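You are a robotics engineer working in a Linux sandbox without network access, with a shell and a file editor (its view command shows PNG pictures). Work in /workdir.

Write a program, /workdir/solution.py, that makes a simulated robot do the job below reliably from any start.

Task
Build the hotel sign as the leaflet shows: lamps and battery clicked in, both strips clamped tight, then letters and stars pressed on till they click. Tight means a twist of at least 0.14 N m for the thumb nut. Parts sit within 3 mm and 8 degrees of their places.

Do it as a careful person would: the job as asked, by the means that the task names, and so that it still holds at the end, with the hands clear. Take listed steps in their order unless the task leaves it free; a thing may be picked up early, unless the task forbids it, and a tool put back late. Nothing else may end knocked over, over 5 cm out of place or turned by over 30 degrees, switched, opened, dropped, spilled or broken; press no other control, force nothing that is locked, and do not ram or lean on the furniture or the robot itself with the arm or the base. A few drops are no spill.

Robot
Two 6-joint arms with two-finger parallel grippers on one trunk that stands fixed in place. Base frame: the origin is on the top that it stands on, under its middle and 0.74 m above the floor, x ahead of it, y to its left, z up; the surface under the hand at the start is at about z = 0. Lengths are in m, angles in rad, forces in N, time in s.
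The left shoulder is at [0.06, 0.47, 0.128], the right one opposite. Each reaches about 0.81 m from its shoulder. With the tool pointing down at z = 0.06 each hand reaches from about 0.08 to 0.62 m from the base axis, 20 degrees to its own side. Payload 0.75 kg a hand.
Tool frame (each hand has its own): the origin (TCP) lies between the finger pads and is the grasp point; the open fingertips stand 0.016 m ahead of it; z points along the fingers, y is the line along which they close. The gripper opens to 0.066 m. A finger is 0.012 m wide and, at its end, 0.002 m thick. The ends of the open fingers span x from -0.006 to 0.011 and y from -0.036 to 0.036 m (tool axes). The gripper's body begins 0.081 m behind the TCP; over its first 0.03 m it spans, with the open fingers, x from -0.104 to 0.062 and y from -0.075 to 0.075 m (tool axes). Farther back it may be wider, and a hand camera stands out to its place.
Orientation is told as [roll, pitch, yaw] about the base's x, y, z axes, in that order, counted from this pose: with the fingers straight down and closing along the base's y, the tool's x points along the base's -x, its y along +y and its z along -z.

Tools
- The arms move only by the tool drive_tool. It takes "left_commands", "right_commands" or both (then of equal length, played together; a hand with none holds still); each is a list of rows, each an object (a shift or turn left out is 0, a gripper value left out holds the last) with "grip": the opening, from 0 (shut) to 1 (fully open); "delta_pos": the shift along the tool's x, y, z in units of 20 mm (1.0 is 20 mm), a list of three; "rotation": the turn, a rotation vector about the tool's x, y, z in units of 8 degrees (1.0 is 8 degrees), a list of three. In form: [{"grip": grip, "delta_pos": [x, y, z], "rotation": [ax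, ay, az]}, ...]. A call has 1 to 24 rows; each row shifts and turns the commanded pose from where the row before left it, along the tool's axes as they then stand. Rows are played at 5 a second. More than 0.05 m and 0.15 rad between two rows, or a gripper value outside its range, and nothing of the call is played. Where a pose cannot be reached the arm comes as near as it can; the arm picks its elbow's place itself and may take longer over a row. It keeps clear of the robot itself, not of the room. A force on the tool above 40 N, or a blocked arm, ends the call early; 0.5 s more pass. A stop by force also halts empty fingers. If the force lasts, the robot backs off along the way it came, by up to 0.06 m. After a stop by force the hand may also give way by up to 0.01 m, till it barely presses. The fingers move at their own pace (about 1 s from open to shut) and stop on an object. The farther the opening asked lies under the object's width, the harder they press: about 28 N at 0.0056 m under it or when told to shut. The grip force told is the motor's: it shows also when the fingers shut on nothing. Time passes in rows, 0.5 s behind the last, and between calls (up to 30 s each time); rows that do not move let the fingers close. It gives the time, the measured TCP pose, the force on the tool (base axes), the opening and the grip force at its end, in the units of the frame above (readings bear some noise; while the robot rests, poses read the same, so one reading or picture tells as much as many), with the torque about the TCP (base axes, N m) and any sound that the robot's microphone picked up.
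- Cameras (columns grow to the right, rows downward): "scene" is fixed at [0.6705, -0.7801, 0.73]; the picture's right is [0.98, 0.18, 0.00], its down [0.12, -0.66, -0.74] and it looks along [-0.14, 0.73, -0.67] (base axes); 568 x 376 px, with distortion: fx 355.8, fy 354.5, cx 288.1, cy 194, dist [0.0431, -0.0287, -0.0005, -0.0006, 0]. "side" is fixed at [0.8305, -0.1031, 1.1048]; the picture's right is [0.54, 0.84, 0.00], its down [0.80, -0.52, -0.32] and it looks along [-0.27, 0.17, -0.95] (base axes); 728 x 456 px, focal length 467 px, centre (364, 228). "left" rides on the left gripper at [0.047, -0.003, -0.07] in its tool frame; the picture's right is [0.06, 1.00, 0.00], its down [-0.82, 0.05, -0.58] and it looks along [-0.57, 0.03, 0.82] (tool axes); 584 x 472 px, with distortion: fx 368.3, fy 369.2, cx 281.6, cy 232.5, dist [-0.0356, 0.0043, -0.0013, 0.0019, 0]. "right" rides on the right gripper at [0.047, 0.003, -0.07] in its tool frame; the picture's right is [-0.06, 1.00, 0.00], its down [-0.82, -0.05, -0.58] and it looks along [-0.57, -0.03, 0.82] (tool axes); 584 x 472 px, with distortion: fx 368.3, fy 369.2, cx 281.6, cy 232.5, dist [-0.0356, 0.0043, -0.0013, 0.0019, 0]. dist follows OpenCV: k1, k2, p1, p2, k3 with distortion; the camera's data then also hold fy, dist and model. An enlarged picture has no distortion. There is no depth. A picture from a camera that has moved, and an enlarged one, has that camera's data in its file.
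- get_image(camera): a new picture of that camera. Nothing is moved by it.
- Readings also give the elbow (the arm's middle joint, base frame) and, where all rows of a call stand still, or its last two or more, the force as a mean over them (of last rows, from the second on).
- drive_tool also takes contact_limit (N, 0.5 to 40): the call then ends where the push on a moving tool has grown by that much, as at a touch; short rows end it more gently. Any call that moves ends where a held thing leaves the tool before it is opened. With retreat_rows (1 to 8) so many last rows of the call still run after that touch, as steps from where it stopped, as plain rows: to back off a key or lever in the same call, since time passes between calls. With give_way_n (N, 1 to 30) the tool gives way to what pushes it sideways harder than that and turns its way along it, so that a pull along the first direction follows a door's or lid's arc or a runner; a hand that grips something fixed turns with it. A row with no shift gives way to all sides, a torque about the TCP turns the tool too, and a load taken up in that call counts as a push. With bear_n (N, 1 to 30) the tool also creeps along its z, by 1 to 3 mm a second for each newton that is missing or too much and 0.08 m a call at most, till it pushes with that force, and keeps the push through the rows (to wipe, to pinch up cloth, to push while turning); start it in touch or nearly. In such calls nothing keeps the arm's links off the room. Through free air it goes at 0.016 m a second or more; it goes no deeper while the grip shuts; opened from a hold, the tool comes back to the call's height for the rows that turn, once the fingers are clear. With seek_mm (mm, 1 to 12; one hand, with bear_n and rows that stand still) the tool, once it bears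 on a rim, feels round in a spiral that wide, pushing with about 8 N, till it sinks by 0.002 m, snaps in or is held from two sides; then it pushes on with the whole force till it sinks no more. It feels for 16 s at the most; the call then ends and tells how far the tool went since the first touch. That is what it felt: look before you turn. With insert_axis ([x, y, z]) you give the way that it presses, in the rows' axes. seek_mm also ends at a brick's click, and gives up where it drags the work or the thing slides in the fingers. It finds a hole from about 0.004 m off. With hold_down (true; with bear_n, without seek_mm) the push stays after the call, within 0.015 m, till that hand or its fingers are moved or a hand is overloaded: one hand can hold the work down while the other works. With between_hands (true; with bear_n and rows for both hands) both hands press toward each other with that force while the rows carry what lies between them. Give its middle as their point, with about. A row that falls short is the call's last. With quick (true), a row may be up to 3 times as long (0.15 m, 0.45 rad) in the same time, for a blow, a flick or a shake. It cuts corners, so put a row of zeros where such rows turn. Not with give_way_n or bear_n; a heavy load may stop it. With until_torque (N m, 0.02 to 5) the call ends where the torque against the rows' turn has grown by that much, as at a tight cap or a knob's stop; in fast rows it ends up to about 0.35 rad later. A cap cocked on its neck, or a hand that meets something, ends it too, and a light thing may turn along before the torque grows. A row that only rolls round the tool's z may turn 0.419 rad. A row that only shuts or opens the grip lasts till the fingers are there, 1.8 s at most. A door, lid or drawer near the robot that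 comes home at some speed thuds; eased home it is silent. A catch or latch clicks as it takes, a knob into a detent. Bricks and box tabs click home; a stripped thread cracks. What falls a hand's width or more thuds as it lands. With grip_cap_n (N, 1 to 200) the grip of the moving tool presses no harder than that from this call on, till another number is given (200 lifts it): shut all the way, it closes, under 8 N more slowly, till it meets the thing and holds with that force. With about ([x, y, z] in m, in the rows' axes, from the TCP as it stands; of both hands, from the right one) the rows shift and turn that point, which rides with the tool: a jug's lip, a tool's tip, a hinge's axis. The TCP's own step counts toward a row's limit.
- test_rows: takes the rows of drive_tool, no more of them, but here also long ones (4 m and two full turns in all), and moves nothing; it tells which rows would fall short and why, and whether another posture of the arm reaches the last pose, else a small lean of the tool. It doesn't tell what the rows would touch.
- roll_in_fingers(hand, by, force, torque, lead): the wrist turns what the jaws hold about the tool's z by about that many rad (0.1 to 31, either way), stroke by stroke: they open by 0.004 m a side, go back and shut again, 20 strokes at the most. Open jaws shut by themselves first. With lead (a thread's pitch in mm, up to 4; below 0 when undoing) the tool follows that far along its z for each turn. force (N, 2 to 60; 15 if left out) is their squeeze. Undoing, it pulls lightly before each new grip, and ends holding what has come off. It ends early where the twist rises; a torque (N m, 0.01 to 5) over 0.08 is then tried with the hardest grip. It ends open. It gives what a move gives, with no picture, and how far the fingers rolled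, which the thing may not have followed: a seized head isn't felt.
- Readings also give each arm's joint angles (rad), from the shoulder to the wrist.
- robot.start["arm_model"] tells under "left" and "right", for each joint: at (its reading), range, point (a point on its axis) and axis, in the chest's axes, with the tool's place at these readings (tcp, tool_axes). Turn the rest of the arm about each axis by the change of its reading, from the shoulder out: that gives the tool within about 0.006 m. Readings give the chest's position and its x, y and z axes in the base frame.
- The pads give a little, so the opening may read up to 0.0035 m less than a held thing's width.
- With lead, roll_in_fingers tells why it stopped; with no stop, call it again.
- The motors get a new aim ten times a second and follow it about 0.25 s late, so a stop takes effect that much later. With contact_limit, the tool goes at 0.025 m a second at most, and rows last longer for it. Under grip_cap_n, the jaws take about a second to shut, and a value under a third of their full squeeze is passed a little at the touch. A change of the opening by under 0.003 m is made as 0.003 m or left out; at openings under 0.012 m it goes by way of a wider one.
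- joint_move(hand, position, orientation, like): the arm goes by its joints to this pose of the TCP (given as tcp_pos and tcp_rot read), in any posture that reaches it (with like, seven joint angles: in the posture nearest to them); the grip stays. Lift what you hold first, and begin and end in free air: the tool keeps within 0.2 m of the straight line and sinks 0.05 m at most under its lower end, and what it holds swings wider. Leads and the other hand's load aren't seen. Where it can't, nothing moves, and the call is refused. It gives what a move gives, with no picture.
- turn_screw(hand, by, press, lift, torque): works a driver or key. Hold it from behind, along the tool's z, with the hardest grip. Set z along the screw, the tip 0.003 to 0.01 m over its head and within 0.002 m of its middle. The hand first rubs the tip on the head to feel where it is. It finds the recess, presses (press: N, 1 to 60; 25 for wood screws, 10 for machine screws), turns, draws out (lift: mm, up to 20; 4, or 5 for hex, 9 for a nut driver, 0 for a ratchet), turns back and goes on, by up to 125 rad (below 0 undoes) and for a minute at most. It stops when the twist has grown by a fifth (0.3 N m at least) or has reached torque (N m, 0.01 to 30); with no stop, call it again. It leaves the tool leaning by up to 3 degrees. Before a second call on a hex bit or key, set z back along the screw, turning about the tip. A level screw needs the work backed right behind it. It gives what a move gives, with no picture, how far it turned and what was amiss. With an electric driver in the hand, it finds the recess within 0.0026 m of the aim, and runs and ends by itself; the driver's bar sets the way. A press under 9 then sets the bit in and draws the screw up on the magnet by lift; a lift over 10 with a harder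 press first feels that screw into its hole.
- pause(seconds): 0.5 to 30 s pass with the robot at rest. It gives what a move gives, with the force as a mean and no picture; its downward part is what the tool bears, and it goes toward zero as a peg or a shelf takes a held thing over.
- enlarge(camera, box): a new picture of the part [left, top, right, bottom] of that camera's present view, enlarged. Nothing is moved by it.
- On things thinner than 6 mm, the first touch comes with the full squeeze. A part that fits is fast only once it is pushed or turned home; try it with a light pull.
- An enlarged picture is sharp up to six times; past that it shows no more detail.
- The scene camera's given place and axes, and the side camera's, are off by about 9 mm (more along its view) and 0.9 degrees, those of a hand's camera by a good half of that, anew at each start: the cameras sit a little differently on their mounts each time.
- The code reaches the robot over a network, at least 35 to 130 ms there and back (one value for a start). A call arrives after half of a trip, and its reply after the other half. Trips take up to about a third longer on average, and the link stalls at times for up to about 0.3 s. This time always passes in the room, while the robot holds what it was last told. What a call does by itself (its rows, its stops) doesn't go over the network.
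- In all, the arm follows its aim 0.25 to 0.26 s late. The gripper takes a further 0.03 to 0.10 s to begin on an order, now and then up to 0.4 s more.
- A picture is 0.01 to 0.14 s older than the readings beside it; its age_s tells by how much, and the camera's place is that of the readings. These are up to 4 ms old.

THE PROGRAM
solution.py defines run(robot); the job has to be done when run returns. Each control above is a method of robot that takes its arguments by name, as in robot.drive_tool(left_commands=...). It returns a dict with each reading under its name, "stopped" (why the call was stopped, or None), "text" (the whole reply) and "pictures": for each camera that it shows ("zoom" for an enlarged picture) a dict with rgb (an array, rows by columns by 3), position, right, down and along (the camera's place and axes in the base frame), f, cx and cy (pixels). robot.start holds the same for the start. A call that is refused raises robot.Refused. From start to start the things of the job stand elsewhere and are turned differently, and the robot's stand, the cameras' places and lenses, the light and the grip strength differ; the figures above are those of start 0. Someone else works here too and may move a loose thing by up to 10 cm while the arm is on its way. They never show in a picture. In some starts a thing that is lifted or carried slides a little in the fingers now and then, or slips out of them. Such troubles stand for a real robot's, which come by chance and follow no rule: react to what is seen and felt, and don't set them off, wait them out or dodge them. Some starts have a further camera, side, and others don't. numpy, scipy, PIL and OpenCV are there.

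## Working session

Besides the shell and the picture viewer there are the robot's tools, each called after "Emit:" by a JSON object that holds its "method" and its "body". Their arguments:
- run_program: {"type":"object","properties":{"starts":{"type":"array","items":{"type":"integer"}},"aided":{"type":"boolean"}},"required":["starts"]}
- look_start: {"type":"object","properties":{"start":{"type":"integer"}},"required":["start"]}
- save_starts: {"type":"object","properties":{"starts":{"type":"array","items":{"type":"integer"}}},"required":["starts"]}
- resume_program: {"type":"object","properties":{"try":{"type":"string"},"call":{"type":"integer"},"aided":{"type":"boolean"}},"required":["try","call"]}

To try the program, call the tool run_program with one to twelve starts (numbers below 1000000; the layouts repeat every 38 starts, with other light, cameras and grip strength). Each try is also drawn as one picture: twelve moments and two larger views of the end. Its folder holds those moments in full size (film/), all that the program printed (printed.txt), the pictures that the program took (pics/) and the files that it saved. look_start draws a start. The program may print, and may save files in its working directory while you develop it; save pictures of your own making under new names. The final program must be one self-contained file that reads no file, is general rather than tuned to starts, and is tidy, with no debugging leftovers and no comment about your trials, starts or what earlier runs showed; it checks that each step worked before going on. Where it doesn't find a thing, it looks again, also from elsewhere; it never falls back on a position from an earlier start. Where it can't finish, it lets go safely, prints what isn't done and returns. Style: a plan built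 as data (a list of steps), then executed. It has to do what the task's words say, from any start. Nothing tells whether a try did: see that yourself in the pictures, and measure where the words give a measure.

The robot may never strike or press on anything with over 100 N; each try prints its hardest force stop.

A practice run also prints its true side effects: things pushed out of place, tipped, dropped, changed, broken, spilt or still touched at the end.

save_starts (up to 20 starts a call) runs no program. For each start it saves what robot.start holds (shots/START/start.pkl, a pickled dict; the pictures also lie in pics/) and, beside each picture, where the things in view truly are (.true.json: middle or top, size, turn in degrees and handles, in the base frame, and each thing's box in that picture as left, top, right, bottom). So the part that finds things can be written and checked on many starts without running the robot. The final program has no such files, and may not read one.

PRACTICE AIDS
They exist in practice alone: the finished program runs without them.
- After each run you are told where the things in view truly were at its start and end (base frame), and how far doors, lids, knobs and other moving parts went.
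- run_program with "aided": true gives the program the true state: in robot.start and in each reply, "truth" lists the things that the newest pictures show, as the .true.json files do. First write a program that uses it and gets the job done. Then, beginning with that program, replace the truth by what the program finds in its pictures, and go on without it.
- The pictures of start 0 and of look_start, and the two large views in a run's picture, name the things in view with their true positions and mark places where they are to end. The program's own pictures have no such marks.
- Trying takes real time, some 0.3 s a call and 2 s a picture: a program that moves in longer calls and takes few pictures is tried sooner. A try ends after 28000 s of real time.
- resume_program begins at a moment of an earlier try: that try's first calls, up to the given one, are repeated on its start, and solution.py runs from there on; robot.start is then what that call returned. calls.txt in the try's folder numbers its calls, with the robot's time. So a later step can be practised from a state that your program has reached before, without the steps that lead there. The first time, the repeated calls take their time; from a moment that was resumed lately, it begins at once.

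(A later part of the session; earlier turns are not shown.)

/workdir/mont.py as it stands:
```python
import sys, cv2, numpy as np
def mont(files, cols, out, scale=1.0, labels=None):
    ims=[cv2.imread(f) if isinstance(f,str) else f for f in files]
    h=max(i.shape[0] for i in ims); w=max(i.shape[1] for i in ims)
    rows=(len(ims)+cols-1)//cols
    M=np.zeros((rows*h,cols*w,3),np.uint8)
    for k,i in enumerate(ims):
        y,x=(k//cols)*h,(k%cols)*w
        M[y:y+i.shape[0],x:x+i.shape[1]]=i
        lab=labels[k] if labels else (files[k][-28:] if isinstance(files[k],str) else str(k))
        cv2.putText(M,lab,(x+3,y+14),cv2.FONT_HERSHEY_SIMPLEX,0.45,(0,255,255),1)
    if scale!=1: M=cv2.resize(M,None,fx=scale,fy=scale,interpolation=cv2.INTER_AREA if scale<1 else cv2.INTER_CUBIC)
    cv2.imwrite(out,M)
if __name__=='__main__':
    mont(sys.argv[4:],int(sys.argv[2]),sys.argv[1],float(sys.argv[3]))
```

```bash
cd /workdir && export PYTHONPATH=$PYTHONPATH:. && timeout 550 python3 tmp/t44.py 'runs/033_start*' 2>&1 | tail -150 | awk '{print}' | cut -c1-140 | tail -130
```

```text
runs/033_start40 v078 battery [ 0.73  0.35  2.    0.63 -0.9 ] [ 421.8 -106.5   24.    99.4   90.3]
runs/033_start40 v080 battery [ 0.19  0.16  2.    0.72 -0.95] [474.7 207.6  17.6 -32.2 179.1]
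runs/033_start40 v083 battery [ 0.18  0.18  2.    0.78 -0.93] [ 473.6  207.9   18.3 -156.2  179.3]
runs/033_start40 v085 battery [ 0.22  0.17  2.    0.75 -0.96] [475.5 206.7  20.3 -93.1 179.8]
runs/033_start40 v086 battery [ 0.24  0.21  2.    0.74 -0.99] [ 474.3  207.    19.5 -139.6  179. ]
runs/033_start40 v133 H [ 0.45  0.41  2.    0.88 -0.81] [349.9 398.7  19.6 180.   89.9]
runs/033_start40 v134 H [ 0.42  0.4   2.    0.83 -0.88] [350.4 398.   19.7 179.4  89.8]
runs/033_start40 v136 H [ 0.4   0.32  2.    0.89 -0.95] [550.2 240.8  18.2  35.7 179.1]
runs/033_start40 v139 H [ 0.27  0.2   2.    0.77 -0.93] [ 549.5  242.8   17.8 -118.5  179.3]
runs/033_start40 v141 H [ 0.25  0.23  2.    0.88 -0.95] [549.9 242.1  17.4 -80.9 179.6]
runs/033_start40 v142 H [ 0.26  0.25  2.    0.9  -0.98] [550.4 242.3  18.5  83.6 179.8]
runs/033_start67 v027 lamp [ 0.42  0.4   2.    0.75 -0.95] [313.3 228.7  14.5 -68.1 179.5]
runs/033_start67 v030 lamp [ 0.34  0.31  2.    0.72 -0.94] [ 312.8  230.4   14.9 -136.9  179.7]
runs/033_start67 v032 lamp [ 0.34  0.23  2.    0.71 -0.95] [311.  229.3  14.2  85.  179.8]
runs/033_start67 v036 lamp [ 0.18  0.17  2.    0.69 -0.95] [310.8 325.4  14.2 -88.9 179.3]
runs/033_start67 v037 lamp [ 0.17  0.16  2.    0.69 -0.94] [310.4 326.4  13.6 -67.9 179.4]
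runs/033_start67 v039 lamp [ 0.53  0.49  2.    0.69 -0.58] [310.2 324.1  12.9  83.1 179.8]
runs/033_start67 v040 lamp [ 0.45  0.44  2.    0.65 -0.55] [310.8 324.2  12.5  -3.7 179.8]
runs/033_start67 v051 star [ 0.27  0.27  1.    0.77 -0.82] [532.9 357.4  20.1 162.4  90.7]
runs/033_start67 v052 star [ 0.61  0.61  1.    0.8  -0.86] [532.8 357.8  20.4 163.   90.1]
runs/033_start67 v054 star [ 0.62  0.62  1.    0.84 -0.93] [536.3 369.8  12.9  53.7 178.8]
runs/033_start67 v057 star [ 0.74  0.74  1.    0.9  -0.93] [536.6 368.7  15.3  57.2 178.7]
runs/033_start67 v059 star [ 0.37  0.37  1.    0.77 -0.95] [536.  369.2  17.3  27.2 179.5]
runs/033_start67 v060 star [ 0.62  0.62  1.    0.75 -0.97] [536.2 368.7  17.   68.  179.9]
runs/033_start67 v083 battery [ 0.15  0.12  2.    0.78 -0.93] [314.2 404.9  14.3 137.1 179.8]
runs/033_start67 v086 battery [ 0.17  0.14  2.    0.76 -0.94] [313.7 405.7  14.   -8.9 179.9]
runs/033_start67 v088 battery [ 0.18  0.13  2.    0.76 -0.95] [312.7 405.6  13.1  29.3 179.8]
runs/033_start67 v089 battery [ 0.23  0.18  2.    0.65 -0.98] [313.1 406.1  13.6 -53.6 179.7]
runs/033_start67 v101 L [ 0.67  0.47  2.    0.67 -0.79] [536.2 385.2  22.1 -12.3  89.4]
runs/033_start67 v102 L [ 0.63  0.44  2.    0.65 -0.9 ] [535.8 384.4  22.5 -11.7  89.2]
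runs/033_start67 v104 L [ 0.43  0.33  2.    0.7  -0.93] [540.6 368.   17.7 -47.4 178.7]
runs/033_start67 v107 L [ 0.29  0.28  2.    0.6  -0.93] [ 540.3  368.5   18.  -107.2  179.4]
runs/033_start67 v109 L [ 0.31  0.18  2.    0.64 -0.98] [540.5 367.9  16.6 -31.9 179.1]
runs/033_start67 v110 L [ 0.25  0.21  2.    0.71 -1.  ] [540.7 367.7  17.8 128.  178.3]
runs/033_start67 v113 L [0.9  0.41 2.   0.84 0.83] [311.1 235.8  20.   -5.1  90.5]
runs/033_start67 v114 L [ 0.71  0.35  2.    0.64 -0.88] [298.6 233.5  20.3  85.3  89.3]
runs/033_start67 v126 E [ 0.34  0.24  2.    0.85 -0.93] [ 500.7  242.1   18.7 -144.3  179.5]
runs/033_start67 v129 E [ 0.28  0.27  2.    0.69 -0.93] [ 499.6  243.8   19.2 -150.4  179.4]
runs/033_start67 v131 E [ 0.43  0.4   2.    0.71 -0.59] [499.3 241.1  18.   71.4 179.8]
runs/033_start67 v132 E [ 0.38  0.33  2.    0.72 -0.52] [499.2 240.5  18.3 137.8 179.8]
runs/033_start70 v027 lamp [ 0.55  0.52  2.    0.75 -0.93] [412.7 179.1  18.4 -73.2 179.5]
runs/033_start70 v030 lamp [ 0.38  0.28  2.    0.71 -0.94] [412.9 179.9  19.9 -10.8 179.3]
runs/033_start70 v032 lamp [ 0.65  0.64  2.    0.68 -0.59] [412.9 181.5  18.5 -55.2 179.6]
runs/033_start70 v033 lamp [ 0.75  0.74  2.    0.66 -0.55] [412.4 180.2  18.1  51.9 179.8]
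runs/033_start70 v044 star [ 0.42  0.42  1.    0.81 -0.81] [307.9 425.5  14.1 -59.3  90.1]
runs/033_start70 v045 star [0.91 0.91 1.   0.71 0.86] [297.8 418.9  14.6 121.6  90.1]
runs/033_start70 v058 star [ 0.58  0.58  1.    0.9  -0.93] [ 461.4  306.1   17.2 -138.5  179.8]
runs/033_start70 v059 star [ 0.65  0.65  1.    0.9  -0.94] [461.5 305.   17.9 -25.2 180. ]
runs/033_start70 v062 star [ 0.62  0.62  1.    0.9  -0.94] [ 461.5  305.7   17.5 -165.1  179.9]
runs/033_start70 v064 star [ 0.66  0.66  1.    0.85 -0.98] [ 461.1  302.8   19.4 -125.5  179.3]
runs/033_start70 v068 star [ 0.53  0.53  1.    0.73 -0.93] [465.1 208.1  19.5 -85.9 179.6]
runs/033_start70 v081 battery [ 0.4   0.38  2.    0.71 -0.94] [ 327.7 -160.4   14.7  141.   179.7]
runs/033_start70 v084 battery [ 0.39  0.38  2.    0.72 -0.94] [ 328.3 -160.3   13.5  133.1  178.8]
runs/033_start70 v086 battery [ 0.24  0.23  2.    0.74 -0.99] [ 328.4 -160.7   14.3   99.4  179.8]
runs/033_start70 v087 battery [ 0.35  0.29  2.    0.74 -0.97] [ 328.  -160.3   14.3  -91.3  180. ]
runs/033_start70 v089 battery [ 0.42  0.37  2.    0.74 -0.95] [ 424.6 -208.2   13.9   28.1  179.8]
runs/033_start70 v103 H [ 0.48  0.44  2.    0.83 -0.78] [451.9 289.1  26.8 179.4  89.7]
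runs/033_start70 v104 H [ 0.47  0.44  2.    0.77 -0.83] [ 451.1  288.5   26.8 -179.6   89.7]
runs/033_start70 v106 H [ 0.4   0.33  2.    0.82 -0.98] [381.9 -88.6  35.6 -41.2 179.3]
runs/033_start70 v109 H [ 0.37  0.26  2.    0.79 -0.99] [383.5 -89.2  36.1 -95.1 178.5]
runs/033_start70 v111 H [ 0.37  0.35  2.    0.87 -0.93] [383.3 -89.2  36.5 167.8 179.7]
runs/033_start70 v112 H [ 0.4   0.37  2.    0.72 -0.96] [382.7 -89.2  36.5 133.3 179.5]
runs/033_start70 v126 E [ 0.39  0.37  2.    0.92 -0.95] [ 453.5  290.6   20.3 -111.3  179.7]
runs/033_start70 v129 E [ 0.32  0.31  2.    0.69 -0.93] [ 453.1  292.4   18.8 -140.2  179. ]
runs/033_start70 v131 E [ 0.34  0.31  2.    0.84 -0.95] [450.5 292.7  17.3  23.  179.2]
runs/033_start70 v132 E [ 0.36  0.31  2.    0.73 -0.98] [ 450.3  291.6   18.  -174.8  179.4]
runs/033_start73 v034 lamp [ 0.22  0.2   2.    0.72 -0.98] [311.  228.3  13.5  56.  179.6]
runs/033_start73 v037 lamp [ 0.27  0.19  2.    0.73 -0.98] [311.5 229.4  13.1 -14.2 179.8]
runs/033_start73 v039 lamp [ 0.59  0.54  2.    0.7  -0.55] [312.8 230.5  11.8 173.7 179.7]
runs/033_start73 v040 lamp [ 0.63  0.61  2.    0.63 -0.54] [312.6 230.5  12.3 -19.9 179.8]
runs/033_start73 v043 lamp [ 0.29  0.16  2.    0.66 -0.86] [ 309.9  268.    20.1 -179.7   89. ]
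runs/033_start73 v052 star [ 0.3   0.3   1.    0.82 -0.8 ] [308.5 376.5  12.3  20.2  89.9]
runs/033_start73 v053 star [ 0.64  0.64  1.    0.8  -0.83] [308.3 377.3  14.4  20.2  90. ]
runs/033_start73 v055 star [ 0.54  0.54  1.    0.89 -0.98] [533.5 -22.5  35.3 -96.1 179.8]
runs/033_start73 v062 star [ 0.57  0.57  1.    0.81 -0.98] [534.3 -24.   33.7 124.6 179.6]
runs/033_start73 v064 star [ 0.55  0.55  1.    0.82 -0.92] [534.1 -24.4  34.9  73.1 179. ]
runs/033_start73 v065 star [ 0.56  0.56  1.    0.82 -0.96] [534.9 -25.2  32.1 -96.6 179.6]
runs/033_start73 v076 battery [ 0.5   0.44  2.    0.74 -0.86] [398.1  15.2  12.9  -2.1  89. ]
runs/033_start73 v077 battery [ 0.55  0.48  2.    0.69 -0.89] [398.8  16.5  14.4  -1.8  89.1]
runs/033_start73 v079 battery [ 0.16  0.12  2.    0.71 -0.97] [509.7   9.1  35.9 -30.2 179.2]
runs/033_start73 v082 battery [ 0.18  0.18  2.    0.68 -0.98] [509.4   8.2  36.   29.3 179.6]
runs/033_start73 v084 battery [ 0.26  0.2   2.    0.74 -0.94] [ 507.6    7.7   34.5 -109.   179.8]
runs/033_start73 v085 battery [ 0.27  0.25  2.    0.75 -0.97] [ 507.9    8.1   35.7 -123.2  179.8]
runs/033_start73 v129 T [ 0.25  0.25  2.    0.83 -0.97] [513.2 -71.6  36.1  93.  179.5]
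runs/033_start73 v132 T [ 0.25  0.22  2.    0.83 -0.98] [513.9 -71.3  37.   28.  179.4]
runs/033_start73 v134 T [ 0.39  0.35  2.    0.96 -0.94] [513.9 -71.   38.1 128.  179.9]
runs/033_start73 v135 T [ 0.47  0.38  2.    0.91 -0.97] [514.6 -71.4  38.8 -53.3 179.8]
runs/033_start73 v146 H [ 0.48  0.46  2.    0.94 -0.82] [465.2 278.3  24.2 -20.7  89.3]
runs/033_start73 v147 H [ 0.5   0.49  2.    0.9  -0.85] [465.5 277.3  24.8 -20.9  89.4]
runs/033_start73 v149 H [ 0.29  0.26  2.    0.87 -0.98] [541.   -7.3  37.8 165.9 179.5]
runs/033_start73 v152 H [ 0.29  0.28  2.    0.87 -0.98] [540.5  -7.2  37.  167.7 179.6]
runs/033_start73 v154 H [ 0.35  0.31  2.    0.75 -0.93] [540.9  -6.4  37.  -28.  179.6]
runs/033_start73 v155 H [ 0.35  0.33  2.    0.67 -0.95] [540.7  -6.6  37.4  -4.1 179.5]
runs/033_start74 v026 lamp [ 0.52  0.5   2.    0.73 -0.83] [323.  315.    8.9 -60.1  91.2]
runs/033_start74 v027 lamp [ 0.56  0.54  2.    0.63 -0.85] [322.7 313.6   7.8 -58.8  89.9]
runs/033_start74 v029 lamp [ 0.63  0.34  2.    0.6  -0.94] [ 493.5 -145.    35.6  150.4  179.4]
runs/033_start74 v044 star [ 0.34  0.34  1.    0.86 -0.84] [459.7 237.7  18.9 -20.2  89.7]
runs/033_start74 v045 star [ 0.5   0.5   1.    0.74 -0.88] [460.9 237.   20.1 -21.1  89.5]
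runs/033_start74 v047 star [ 0.7   0.7   1.    0.87 -0.91] [463.7 234.1  12.9  89.3 178. ]
runs/033_start74 v050 star [ 0.65  0.65  1.    0.84 -0.93] [ 462.7  234.3   18.  -169.6  179.5]
runs/033_start74 v052 star [ 0.66  0.66  1.    0.85 -0.98] [ 464.5  233.4   20.3 -148.3  179. ]
runs/033_start74 v053 star [ 0.67  0.67  1.    0.85 -1.  ] [ 465.9  232.9   18.7 -168.9  179.1]
runs/033_start74 v055 star [ 0.37  0.37  1.    0.83 -0.93] [ 309.6  417.5   13.3 -177.3  179.8]
runs/033_start74 v057 star [ 0.7   0.7   1.    0.77 -0.95] [313.  415.4  16.7 -97.  178.7]
runs/033_start74 v058 star [ 0.8   0.8   1.    0.88 -0.98] [314.1 416.8  11.7  23.3 178.8]
runs/033_start74 v069 battery [ 0.52  0.52  2.    0.72 -0.83] [ 369.2    4.4   13.5 -179.6   89.5]
runs/033_start74 v070 battery [ 0.55  0.44  2.    0.66 -0.9 ] [369.9   3.2  14.6 178.9  88.9]
runs/033_start74 v072 battery [ 0.36  0.16  2.    0.71 -0.92] [ 423.6 -145.3   35.5  155.5  179.6]
runs/033_start74 v075 battery [ 0.26  0.25  2.    0.71 -0.94] [ 423.4 -144.5   35.5    7.3  179.6]
runs/033_start74 v077 battery [ 0.4   0.28  2.    0.71 -0.95] [ 425.1 -145.5   38.4 -133.   179.7]
runs/033_start74 v078 battery [ 0.49  0.28  2.    0.63 -0.98] [ 425.7 -145.8   37.5  -31.2  179.9]
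runs/033_start74 v092 L [ 0.35  0.25  2.    0.69 -0.93] [ 552.3  410.4   10.7 -156.3  179.3]
runs/033_start74 v095 L [ 0.37  0.32  2.    0.61 -0.91] [ 550.7  411.2   11.1 -102.2  177.5]
runs/033_start74 v097 L [ 0.33  0.21  2.    0.68 -0.97] [550.1 406.9  10.3 -58.7 179. ]
runs/033_start74 v098 L [ 0.26  0.25  2.    0.71 -1.  ] [551.4 407.2  10.4  71.  178.3]
runs/033_start74 v101 L [ 0.68  0.52  2.    0.71 -0.84] [424.5 398.9  16.5   6.7  89.2]
runs/033_start74 v118 E [ 0.45  0.43  2.    0.93 -0.86] [ 337.9  336.9   16.3 -159.    89.1]
runs/033_start74 v119 E [ 0.53  0.39  2.    0.87 -0.86] [ 337.1  335.5   16.1 -159.5   88.4]
runs/033_start74 v121 E [ 0.32  0.25  2.    0.82 -0.94] [324.3 334.   13.1 154.  179.8]
runs/033_start74 v124 E [ 0.32  0.26  2.    0.83 -0.93] [323.2 333.7  12.1 151.6 178.6]
runs/033_start74 v126 E [ 0.33  0.26  2.    0.84 -0.93] [326.5 331.8  15.5  -3.2 179.5]
runs/033_start74 v127 E [ 0.21  0.19  2.    0.78 -0.95] [326.2 330.9  14.8  89.9 178.8]
lamp 58 ratio p50 0.87 p5 0.26 min 0.17 single min 0.16
star 63 ratio p50 0.70 p5 0.36 min 0.27 single min 0.27
battery 65 ratio p50 1.00 p5 0.18 min 0.15 single min 0.12
H 45 ratio p50 0.52 p5 0.27 min 0.25 single min 0.20
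L 36 ratio p50 0.66 p5 0.28 min 0.25 single min 0.18
E 30 ratio p50 1.00 p5 0.30 min 0.21 single min 0.19
T 23 ratio p50 1.01 p5 0.27 min 0.25 single min 0.22
O 1 ratio p50 1.01 p5 1.01 min 1.01 single min 1.00
```

```bash
cd /workdir && export PYTHONPATH=$PYTHONPATH:. && python3 - <<'E'
import glob
from mont import mont
L=[('40',55),('40',56),('40',52),('67',62),('67',63),('67',59),('70',54),('70',55),('70',58)]
fs=[glob.glob('runs/033_start%s/v%03d_*.jpg'%a)[0] for a in L]
mont(fs,3,'tmp/o.png',1.0,[f[14:] for f in fs])
E
```

```text
(no output)
```

View /workdir/tmp/o.png

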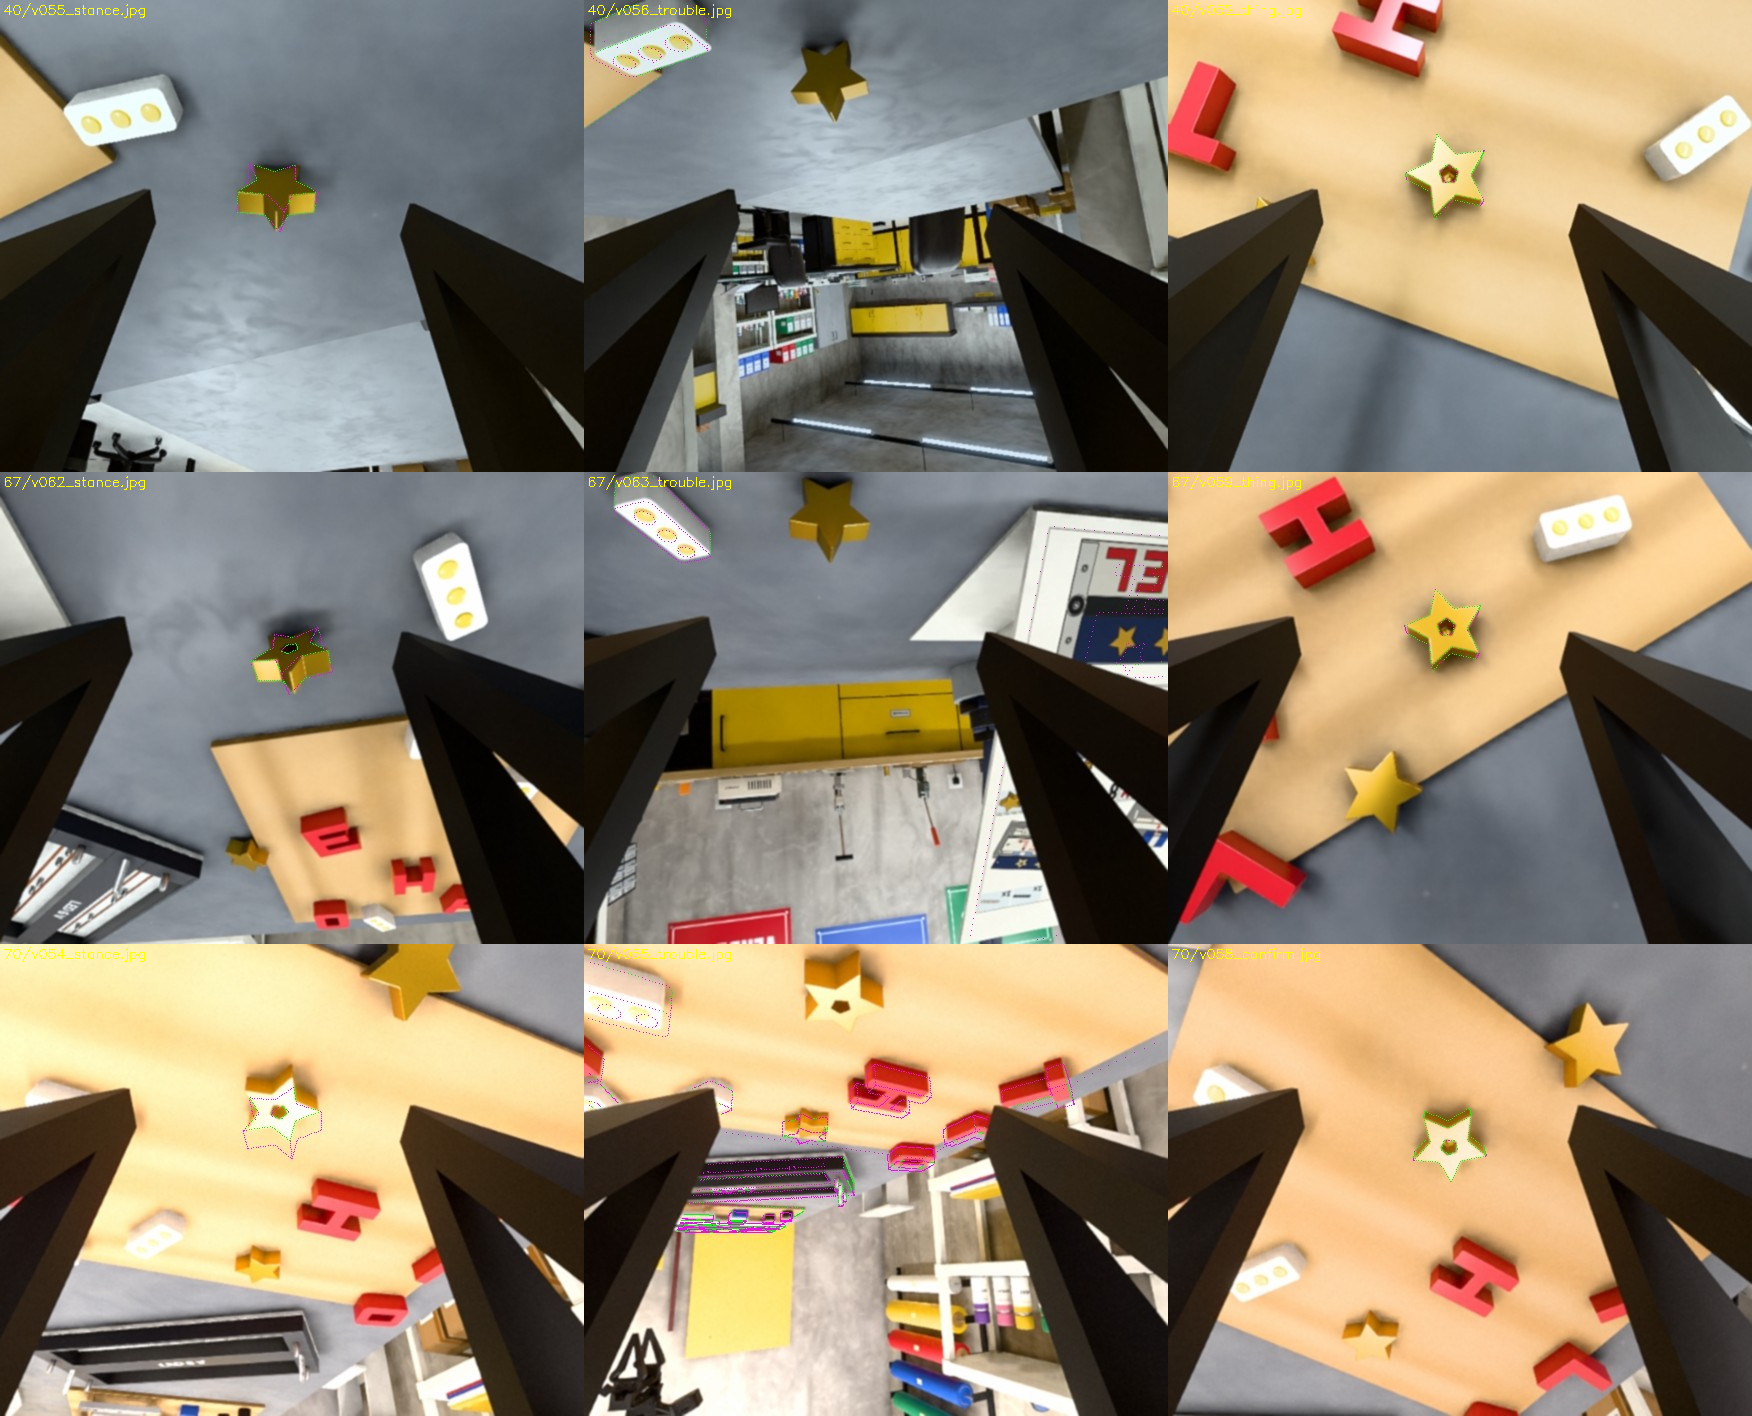

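```bash
cd /workdir && cat src/a_math.py src/b_shape.py && cat tmp/ed.py tmp/t40.py tmp/t46.py dev.py
```

```text
"""Builds the hotel sign.

Every thing is known as a set of edges, which are fitted to the pictures of the hand cameras. As the joints are
soft and read a little off, a part is set in by looking at it and at its seat in the same picture. The plan, at the
end of this file, is a list of steps; a step that meets trouble is tried again after a fresh look round.
"""
import math
from collections import Counter, namedtuple
from functools import partial

import numpy as np
import cv2
from scipy import ndimage
from scipy.linalg import block_diag
from scipy.spatial.transform import Rotation

cv2.setNumThreads(1)

MM = 0.001
DEG = math.pi / 180
TURN = 2 * math.pi
UP = np.array([0.0, 0.0, 1.0])
DOWN = np.diag([-1.0, 1.0, -1.0])


# ---------------------------------------------------------------- frames

def about(axis, angle):
    R, i, j = np.zeros(np.shape(angle) + (3, 3)), (axis + 1) % 3, (axis + 2) % 3
    c, s = np.cos(angle), np.sin(angle)
    R[..., axis, axis], R[..., i, i], R[..., j, j], R[..., j, i], R[..., i, j] = 1, c, c, s, -s
    return R


rx, ry, rz = (partial(about, axis) for axis in range(3))


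def rexp(v):
    return cv2.Rodrigues(np.array(v, float))[0]


def rlog(R):
    return Rotation.from_matrix(R).as_rotvec()


def stack(*parts):
    return np.stack(np.broadcast_arrays(*parts), -1)


def every(*values):
    """All combinations of these values, as one flat array for each."""
    return [a.ravel() for a in np.meshgrid(*values, indexing="ij")]


def frame(R=np.eye(3), p=(0, 0, 0)):
    T = np.zeros(np.broadcast_shapes(R.shape[:-2], np.shape(p)[:-1]) + (4, 4))
    T[..., :3, :3], T[..., :3, 3], T[..., 3, 3] = R, p, 1
    return T


def flat(x, y, z=0.0, yaw=0.0):
    return frame(rz(yaw), stack(x, y, z))


def inv(T):
    R = np.swapaxes(T[..., :3, :3], -1, -2)
    return frame(R, -(R @ T[..., :3, 3:])[..., 0])


def apply(T, P):
    if T.ndim == 2:
        return np.asarray(P, float) @ T[:3, :3].T + T[:3, 3]
    return np.asarray(P, float) @ np.swapaxes(T[..., :3, :3], -1, -2) + T[..., None, :3, 3]


def shifted(T, d):
    return frame(T[..., :3, :3], T[..., :3, 3] + d)


def nudge(d):
    return frame(rexp(d[3:]), d[:3])


def offset(A, B):
    """Shift and turn that lead from frame A to frame B, in A's axes."""
    D = inv(A) @ B
    return np.r_[D[:3, 3], rlog(D[:3, :3])]


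def norm(v):
    return float(np.linalg.norm(v))


def unit(v):
    return v / np.maximum(np.linalg.norm(v, axis=-1, keepdims=True), 1e-12)


def wrap(a, period=TURN):
    return (a + period / 2) % period - period / 2


def yaw_of(T):
    return math.atan2(T[1, 0] - T[0, 1], T[0, 0] + T[1, 1])


def tilt_of(T):
    return math.acos(np.clip(T[2, 2], -1, 1))


def spread(shift, turn):
    """Covariance of a pose from its shifts in mm and its turns in degrees."""
    return np.diag(np.r_[np.ones(3) * shift * MM, np.ones(3) * turn * DEG] ** 2)


def skew(v):
    return np.array([[0, -v[2], v[1]], [v[2], 0, -v[0]], [-v[1], v[0], 0]])


def carry(cov, T):
    """Covariance of a frame that is fixed at T in the frame whose covariance is cov."""
    Rt = T[:3, :3].T
    J = np.block([[Rt, -Rt @ skew(T[:3, 3])], [np.zeros((3, 3)), Rt]])
    return J @ cov @ J.T


# ---------------------------------------------------------------- shapes

# How the colour changes from outside an edge to inside it; ANY takes every change.
ANY = (0, 0, 0)
DARK = (-0.45, -0.45, -0.45)
LIGHT = (0.45, 0.45, 0.45)
RED = (0.8, -0.9, 0)
PINK = (0.6, -1.2, -0.6)
WHITE = (-0.15, 0.2, 0.9)
YELLOW = (0.5, 0.4, -1.1)
ORANGE = (0.4, -0.3, -0.8)
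BLUE = (-0.8, -0.2, 0.8)


def box(x0, x1, y0, y1, radius=0.0):
    corners = np.array([(x1, y0), (x1, y1), (x0, y1), (x0, y0)], float)
    if not radius:
        return corners
    inward = np.array([(-1, 1), (-1, -1), (1, -1), (1, 1)]) * radius
    angles = [np.linspace(k - 1, k, 4) * math.pi / 2 for k in range(4)]
    return np.vstack([c + i + radius * np.c_[np.cos(a), np.sin(a)]
                      for c, i, a in zip(corners, inward, angles)])


def ring(x, y, radius, n=12, inner=None, phase=math.pi / 2):
    a = phase + np.arange(n) * 2 * math.pi / n
    r = np.where(np.arange(n) % 2, inner or radius, radius)
    return np.c_[x + r * np.cos(a), y + r * np.sin(a)]


def disc(radius):
    return cv2.getStructuringElement(cv2.MORPH_ELLIPSE, (2 * radius + 1,) * 2)


class Shape:
    """The edges of a thing made of upright prisms and flat prints. It is drawn in mm,
    with outlines running counter-clockwise and holes clockwise."""

    CELL = 0.5 * MM

    def __init__(self, step=1.5, bevel=0.0):
        self.step, self.bevel, self.rows, self.solids = step, bevel, [], []

    def edge(self, a, b, face, other, colour, crease=0.0, printed=False, weight=1.0, step=None):
        a, b = np.array([a, b], float) - self.bevel * np.add(face, other)
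        length = norm(b - a)
        n = max(1, round(length / (step or self.step)))
        for t in (np.arange(n) + 0.5) / n:
            self.rows.append(np.r_[(a + t * (b - a)) * MM, (b - a) / length, face, other, colour,
                                   crease, printed, weight, 0])

    @staticmethod
    def sides(outline):
        for a, b in zip(outline, np.roll(outline, -1, 0)):
            yield a, b, unit(np.array([b[1] - a[1], a[0] - b[0], 0.0]))

    def mark(self, outline, z, colour, weight=1.0, step=None):
        for a, b, out in self.sides(np.array(outline, float)):
            self.edge((*a, z), (*b, z), UP, out, colour, printed=True, weight=weight, step=step)
        return self

    def prism(self, outline, z0, z1, colour, crease=0.5, foot=1.0, weight=1.0, step=None):
        outline = np.array(outline, float)
        sides = list(self.sides(outline))
        for (a, b, out), (_, _, nxt) in zip(sides, sides[1:] + sides[:1]):
            self.edge((*a, z1), (*b, z1), UP, out, colour, crease, weight=weight, step=step)
            if foot:
                self.edge((*a, z0), (*b, z0), -UP, out, colour, crease, weight=weight * foot, step=step)
            if np.cross(out, nxt)[2] > 0:
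                sharp = 0.6 * crease * (out @ nxt < 0.5)
                self.edge((*b, z0), (*b, z1), out, nxt, colour, sharp, weight=weight, step=step)
        return self.solid(outline, z0 if self.is_hole(outline) else z1)

    @staticmethod
    def is_hole(outline):
        return cv2.contourArea(outline.astype(np.float32), oriented=True) < 0

    def solid(self, outline, z):
        self.solids.append((np.array(outline, float) * MM, z * MM))
        return self

    def add(self, other, T, group):
        """Add another shape at T. What is in group -1 or 1 has some play, together with the rest of that group."""
        R = T[:3, :3]
        for r in other.rows:
            self.rows.append(np.r_[apply(T, r[:3]), (r[3:12].reshape(3, 3) @ R.T).ravel(), r[12:17], r[17] / 2, group])
        self.solids += [(o @ R[:2, :2].T + T[:2, 3], z + T[2, 3]) for o, z in other.solids]
        return self

    def done(self):
        r = np.array(self.rows)
        self.point, self.along, self.face, self.other, self.colour = np.split(r[:, :15], 5, 1)
        self.crease, self.printed, self.weight, self.group = r[:, 15], r[:, 16] > 0, r[:, 17], r[:, 18]
        corners = np.vstack([o for o, _ in self.solids])
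        self.low, self.high = corners.min(0), corners.max(0)
        self.top = max(z for _, z in self.solids)
        self.corner = self.low - 2 * self.CELL
        size = np.ceil((self.high - self.corner) / self.CELL).astype(int) + 3
        self.height = np.full(size[::-1], -1.0, np.float32)
        for outline, z in self.solids:
            cells = np.round((outline - self.corner) / self.CELL * 16).astype(np.int32)
            filled = cv2.fillPoly(self.height.copy(), [cells], float(z), shift=4)
            self.height = filled if self.is_hole(outline) else np.maximum(self.height, filled)
        self.height = cv2.erode(self.height, np.ones((3, 3)))
        return self

    def height_at(self, P):
        ij = np.round((P[..., :2] - self.corner) / self.CELL).astype(int)
        ij = np.clip(ij, 0, np.array(self.height.shape[::-1]) - 1)
        return self.height[ij[..., 1], ij[..., 0]]

    def seen_from(self, eye):
        """Indices, expected colour changes and weights of the edge points that an eye sees."""
        ray = unit(eye - self.point)
        a, b = (ray * self.face).sum(1), (ray * self.other).sum(1)
        outline = ((a > 0) != (b > 0)) | self.printed
        weight = self.weight * np.where(outline, 1.0, self.crease * (a > 0.03) * (b > 0.03))
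        weight[self.printed & (a < 0.1)] = 0
        index = np.flatnonzero(weight > 0)
        ray, start = ray[index], self.point[index] + 0.2 * MM * (self.face + self.other)[index]
        length = np.abs(self.top * (ray[:, 2] > 0) - start[:, 2]) / np.maximum(np.abs(ray[:, 2]), 0.2)
        path = start[:, None] + ray[:, None] * (length[:, None] * np.linspace(0.03, 1, 24) ** 1.3)[..., None]
        index = index[((self.height_at(path) < path[..., 2] + 0.3 * MM) | (path[..., 2] < 0.3 * MM)).all(1)]
        return index, self.colour[index] * outline[index, None], weight[index]

def sub(f,old,new,n=1):
    f='/workdir/src/'+f if '/' not in f else f
    s=open(f).read(); assert s.count(old)>=1,(f,old); open(f,'w').write(s.replace(old,new) if n==0 else s.replace(old,new,n))
def between(f,a,b,new):
    f='/workdir/src/'+f if '/' not in f else f
    s=open(f).read(); i=s.index(a); j=s.index(b,i) if b else len(s); open(f,'w').write(s[:i]+new+s[j:])
from dev import *
def get(run,n):
    v,P=loadv(glob.glob('runs/%s/v%03d_*.pkl'%(run,n))[0]); w=World(); w.things=[Thing('case',P[-1])]; w.build(v.built); return v,P,w
if __name__=='__main__':
    v,P,w=get('031_start70',159); print([(k,p4(T)) for k,T in v.built])
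    v.hide(Thing('bar',P[0]).hull(v))
    a=draw(v,[(w.things[0].shape,P[1]),(HANDLED['bar'],P[0])],2)
    v,P,w=get('031_start70',150)
    b=draw(v,[(w.things[0].shape,P[0])],2)
    cv2.imwrite('tmp/o.png',np.hstack([a[:700,300:],b[:700,:900]]))
from dev import *
b=restore('032_start39',2)
def lean(T): return round(math.acos(np.clip(-T[2,2],-1,1))/DEG*(1 if T[2,0]>=0 else -1))
for kind in ('lamp','star','battery','H','O','T','E','L'):
    th=min(b.world.of(kind),key=lambda t:min(e.grip(t.middle) for e in b.ease.values())); orig=th.pose
    th.pose=th.pose@FLIPS[kind]; msg=kind+' '+str(p4(orig))
    for i in range(6):
        t=time.process_time(); hand,T,op=b.route(th,None)
        if not hand: msg+=' NOWAY'; break
        hold=inv(th.pose)@T
        c,_,pose,turn=b.onward(hand,th,hold[None],np.array([min(holds_of(GRIPS[kind])[1],key=lambda x:abs(x+0.012-op))]),np.zeros(1),None,1.0)
        if pose is None: msg+=' STUCK'; break
        th.pose=pose; b.world.drop(th)
        msg+=f' | {hand.name[0]} {lean(T)}>{lean(pose@hold)} c{c:.1f} tilt {tilt_of(pose)/DEG:.0f} at {np.round(th.middle*1000)} {time.process_time()-t:.1f}s'
        if th.pose[2,2]>0.9: break
    print(msg); th.pose=orig
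import resource; print(resource.getrusage(resource.RUSAGE_SELF).ru_maxrss/1024)
import pickle, glob, sys, time, json
_ns=globals()
for _f in sorted(glob.glob('/workdir/src/[a-m]_*.py')): exec(compile(open(_f).read(),_f,'exec'),_ns)
from mont import mont
def draw(v,items,scale=2,crop=None):
    im=cv2.resize(np.clip(v.rgb,0,255).astype(np.uint8)[:,:,::-1],None,fx=scale,fy=scale,interpolation=cv2.INTER_CUBIC)
    m=cv2.resize(v.free,None,fx=scale,fy=scale,interpolation=cv2.INTER_NEAREST)
    cs,_=cv2.findContours(m,cv2.RETR_LIST,cv2.CHAIN_APPROX_SIMPLE); cv2.drawContours(im,cs,-1,(255,120,0),1)
    for shape,T in items:
        _,uv,n,col,w,J=v.edges(shape,T)
        if not len(uv): continue
        gap,clear=v.match(uv,n,col,2)
        for p,g,c in zip(uv,gap,clear):
            x,y=((p+0.5)*scale-0.5).round().astype(int)
            cv2.rectangle(im,(x,y),(x+(scale>1),y+(scale>1)),(0,255,0) if abs(g)<1 and c>0.4 else (255,0,255),-1)
    if crop is not None:
        x,y,r=[int(k*scale) for k in crop]; im=cv2.copyMakeBorder(im,r,r,r,r,0); x=np.clip(x,0,im.shape[1]-2*r); y=np.clip(y,0,im.shape[0]-2*r); im=im[y:y+2*r,x:x+2*r].copy()
    return im
def rectify(v,T,z,xr,yr,res,grid=10):
    xs=np.arange(xr[0],xr[1],res); ys=np.arange(yr[1],yr[0],-res); X,Y=np.meshgrid(xs,ys)
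    uv=v.pixels(np.stack([X,Y,0*X+z],-1)*MM,T).astype(np.float32)
    im=np.clip(cv2.remap(v.rgb,uv,None,cv2.INTER_CUBIC),0,255).astype(np.uint8)[:,:,::-1].copy()
    if grid:
      for x in np.arange(np.ceil(xr[0]/grid)*grid,xr[1],grid):
        for y in np.arange(np.ceil(yr[0]/grid)*grid,yr[1],grid):
            cv2.drawMarker(im,(int(round((x-xr[0])/res)),int(round((yr[1]-y)/res))),(0,200,0) if abs(x)>1e-6 and abs(y)>1e-6 else (255,0,255),cv2.MARKER_CROSS,5,1)
    return im
def pk(f): return pickle.load(open(f,'rb'))
np.set_printoptions(precision=2,suppress=True,linewidth=160)
def six(d): return np.r_[d[:3]/MM,d[3:]/DEG]
def loadv(f):
    d=pk(f); v=View.__new__(View); v.rgb=(cv2.imdecode(d['png'],1)[:,:,::-1]+0.5 if 'png' in d else d['rgb']).astype(np.float32); v.f,v.c,v.free,v.camera=d['f'],d['c'],cv2.imdecode(d['free'],0) if 'png' in d else d['free'],d['camera']; v.built=d.get('built'); v.size=np.array(v.rgb.shape[1::-1]); v.plans={}; v.seeming=[]; return v,d['poses']
class FakeRobot:
    def __init__(s,n): s.start=pk(f'/workdir/shots/{n}/start.pkl')
def restore(run,k):
    import __main__
    for n in ('Thing','Shape','Hand'): setattr(__main__,n,globals()[n])
    class U(pickle.Unpickler):
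        def find_class(s,m,n): return globals()[n] if n in('Thing','Shape','Hand') else super().find_class(m,n)
    st=U(open(f'/workdir/runs/{run}/step{k:02d}.pkl','rb')).load(); b=Builder.__new__(Builder); b.robot=None; b.world=World(); b.scene=np.zeros(3); b.failed=[]; b.trying=[]; b.deeper=Counter(); b.expected=st['expected']
    for k,T,tr,m in st['things']:
        t=Thing(k,T); t.misses=m; b.world.things.append(t)
        if tr: t.shape=TRAY
    b.world.build(st['built']); hs=[]
    for d in st['hands']:
        h=Hand.__new__(Hand); h.__dict__.update(d); h.reply=dict(stopped=None); hs.append(h)
    b.hands=b.left,b.right=tuple(hs); c=b.calibration=Calibration(b.hands); c.state[:]=st['cal'][0]; c.doubt=st['cal'][1]; c.known=True
    b.ease={h:Ease(h,b.world.of('leaflet')) for h in b.hands}; return b
def p4(T): return np.r_[T[:3,3]/MM,yaw_of(T)/DEG,tilt_of(T)/DEG].round(1)
```

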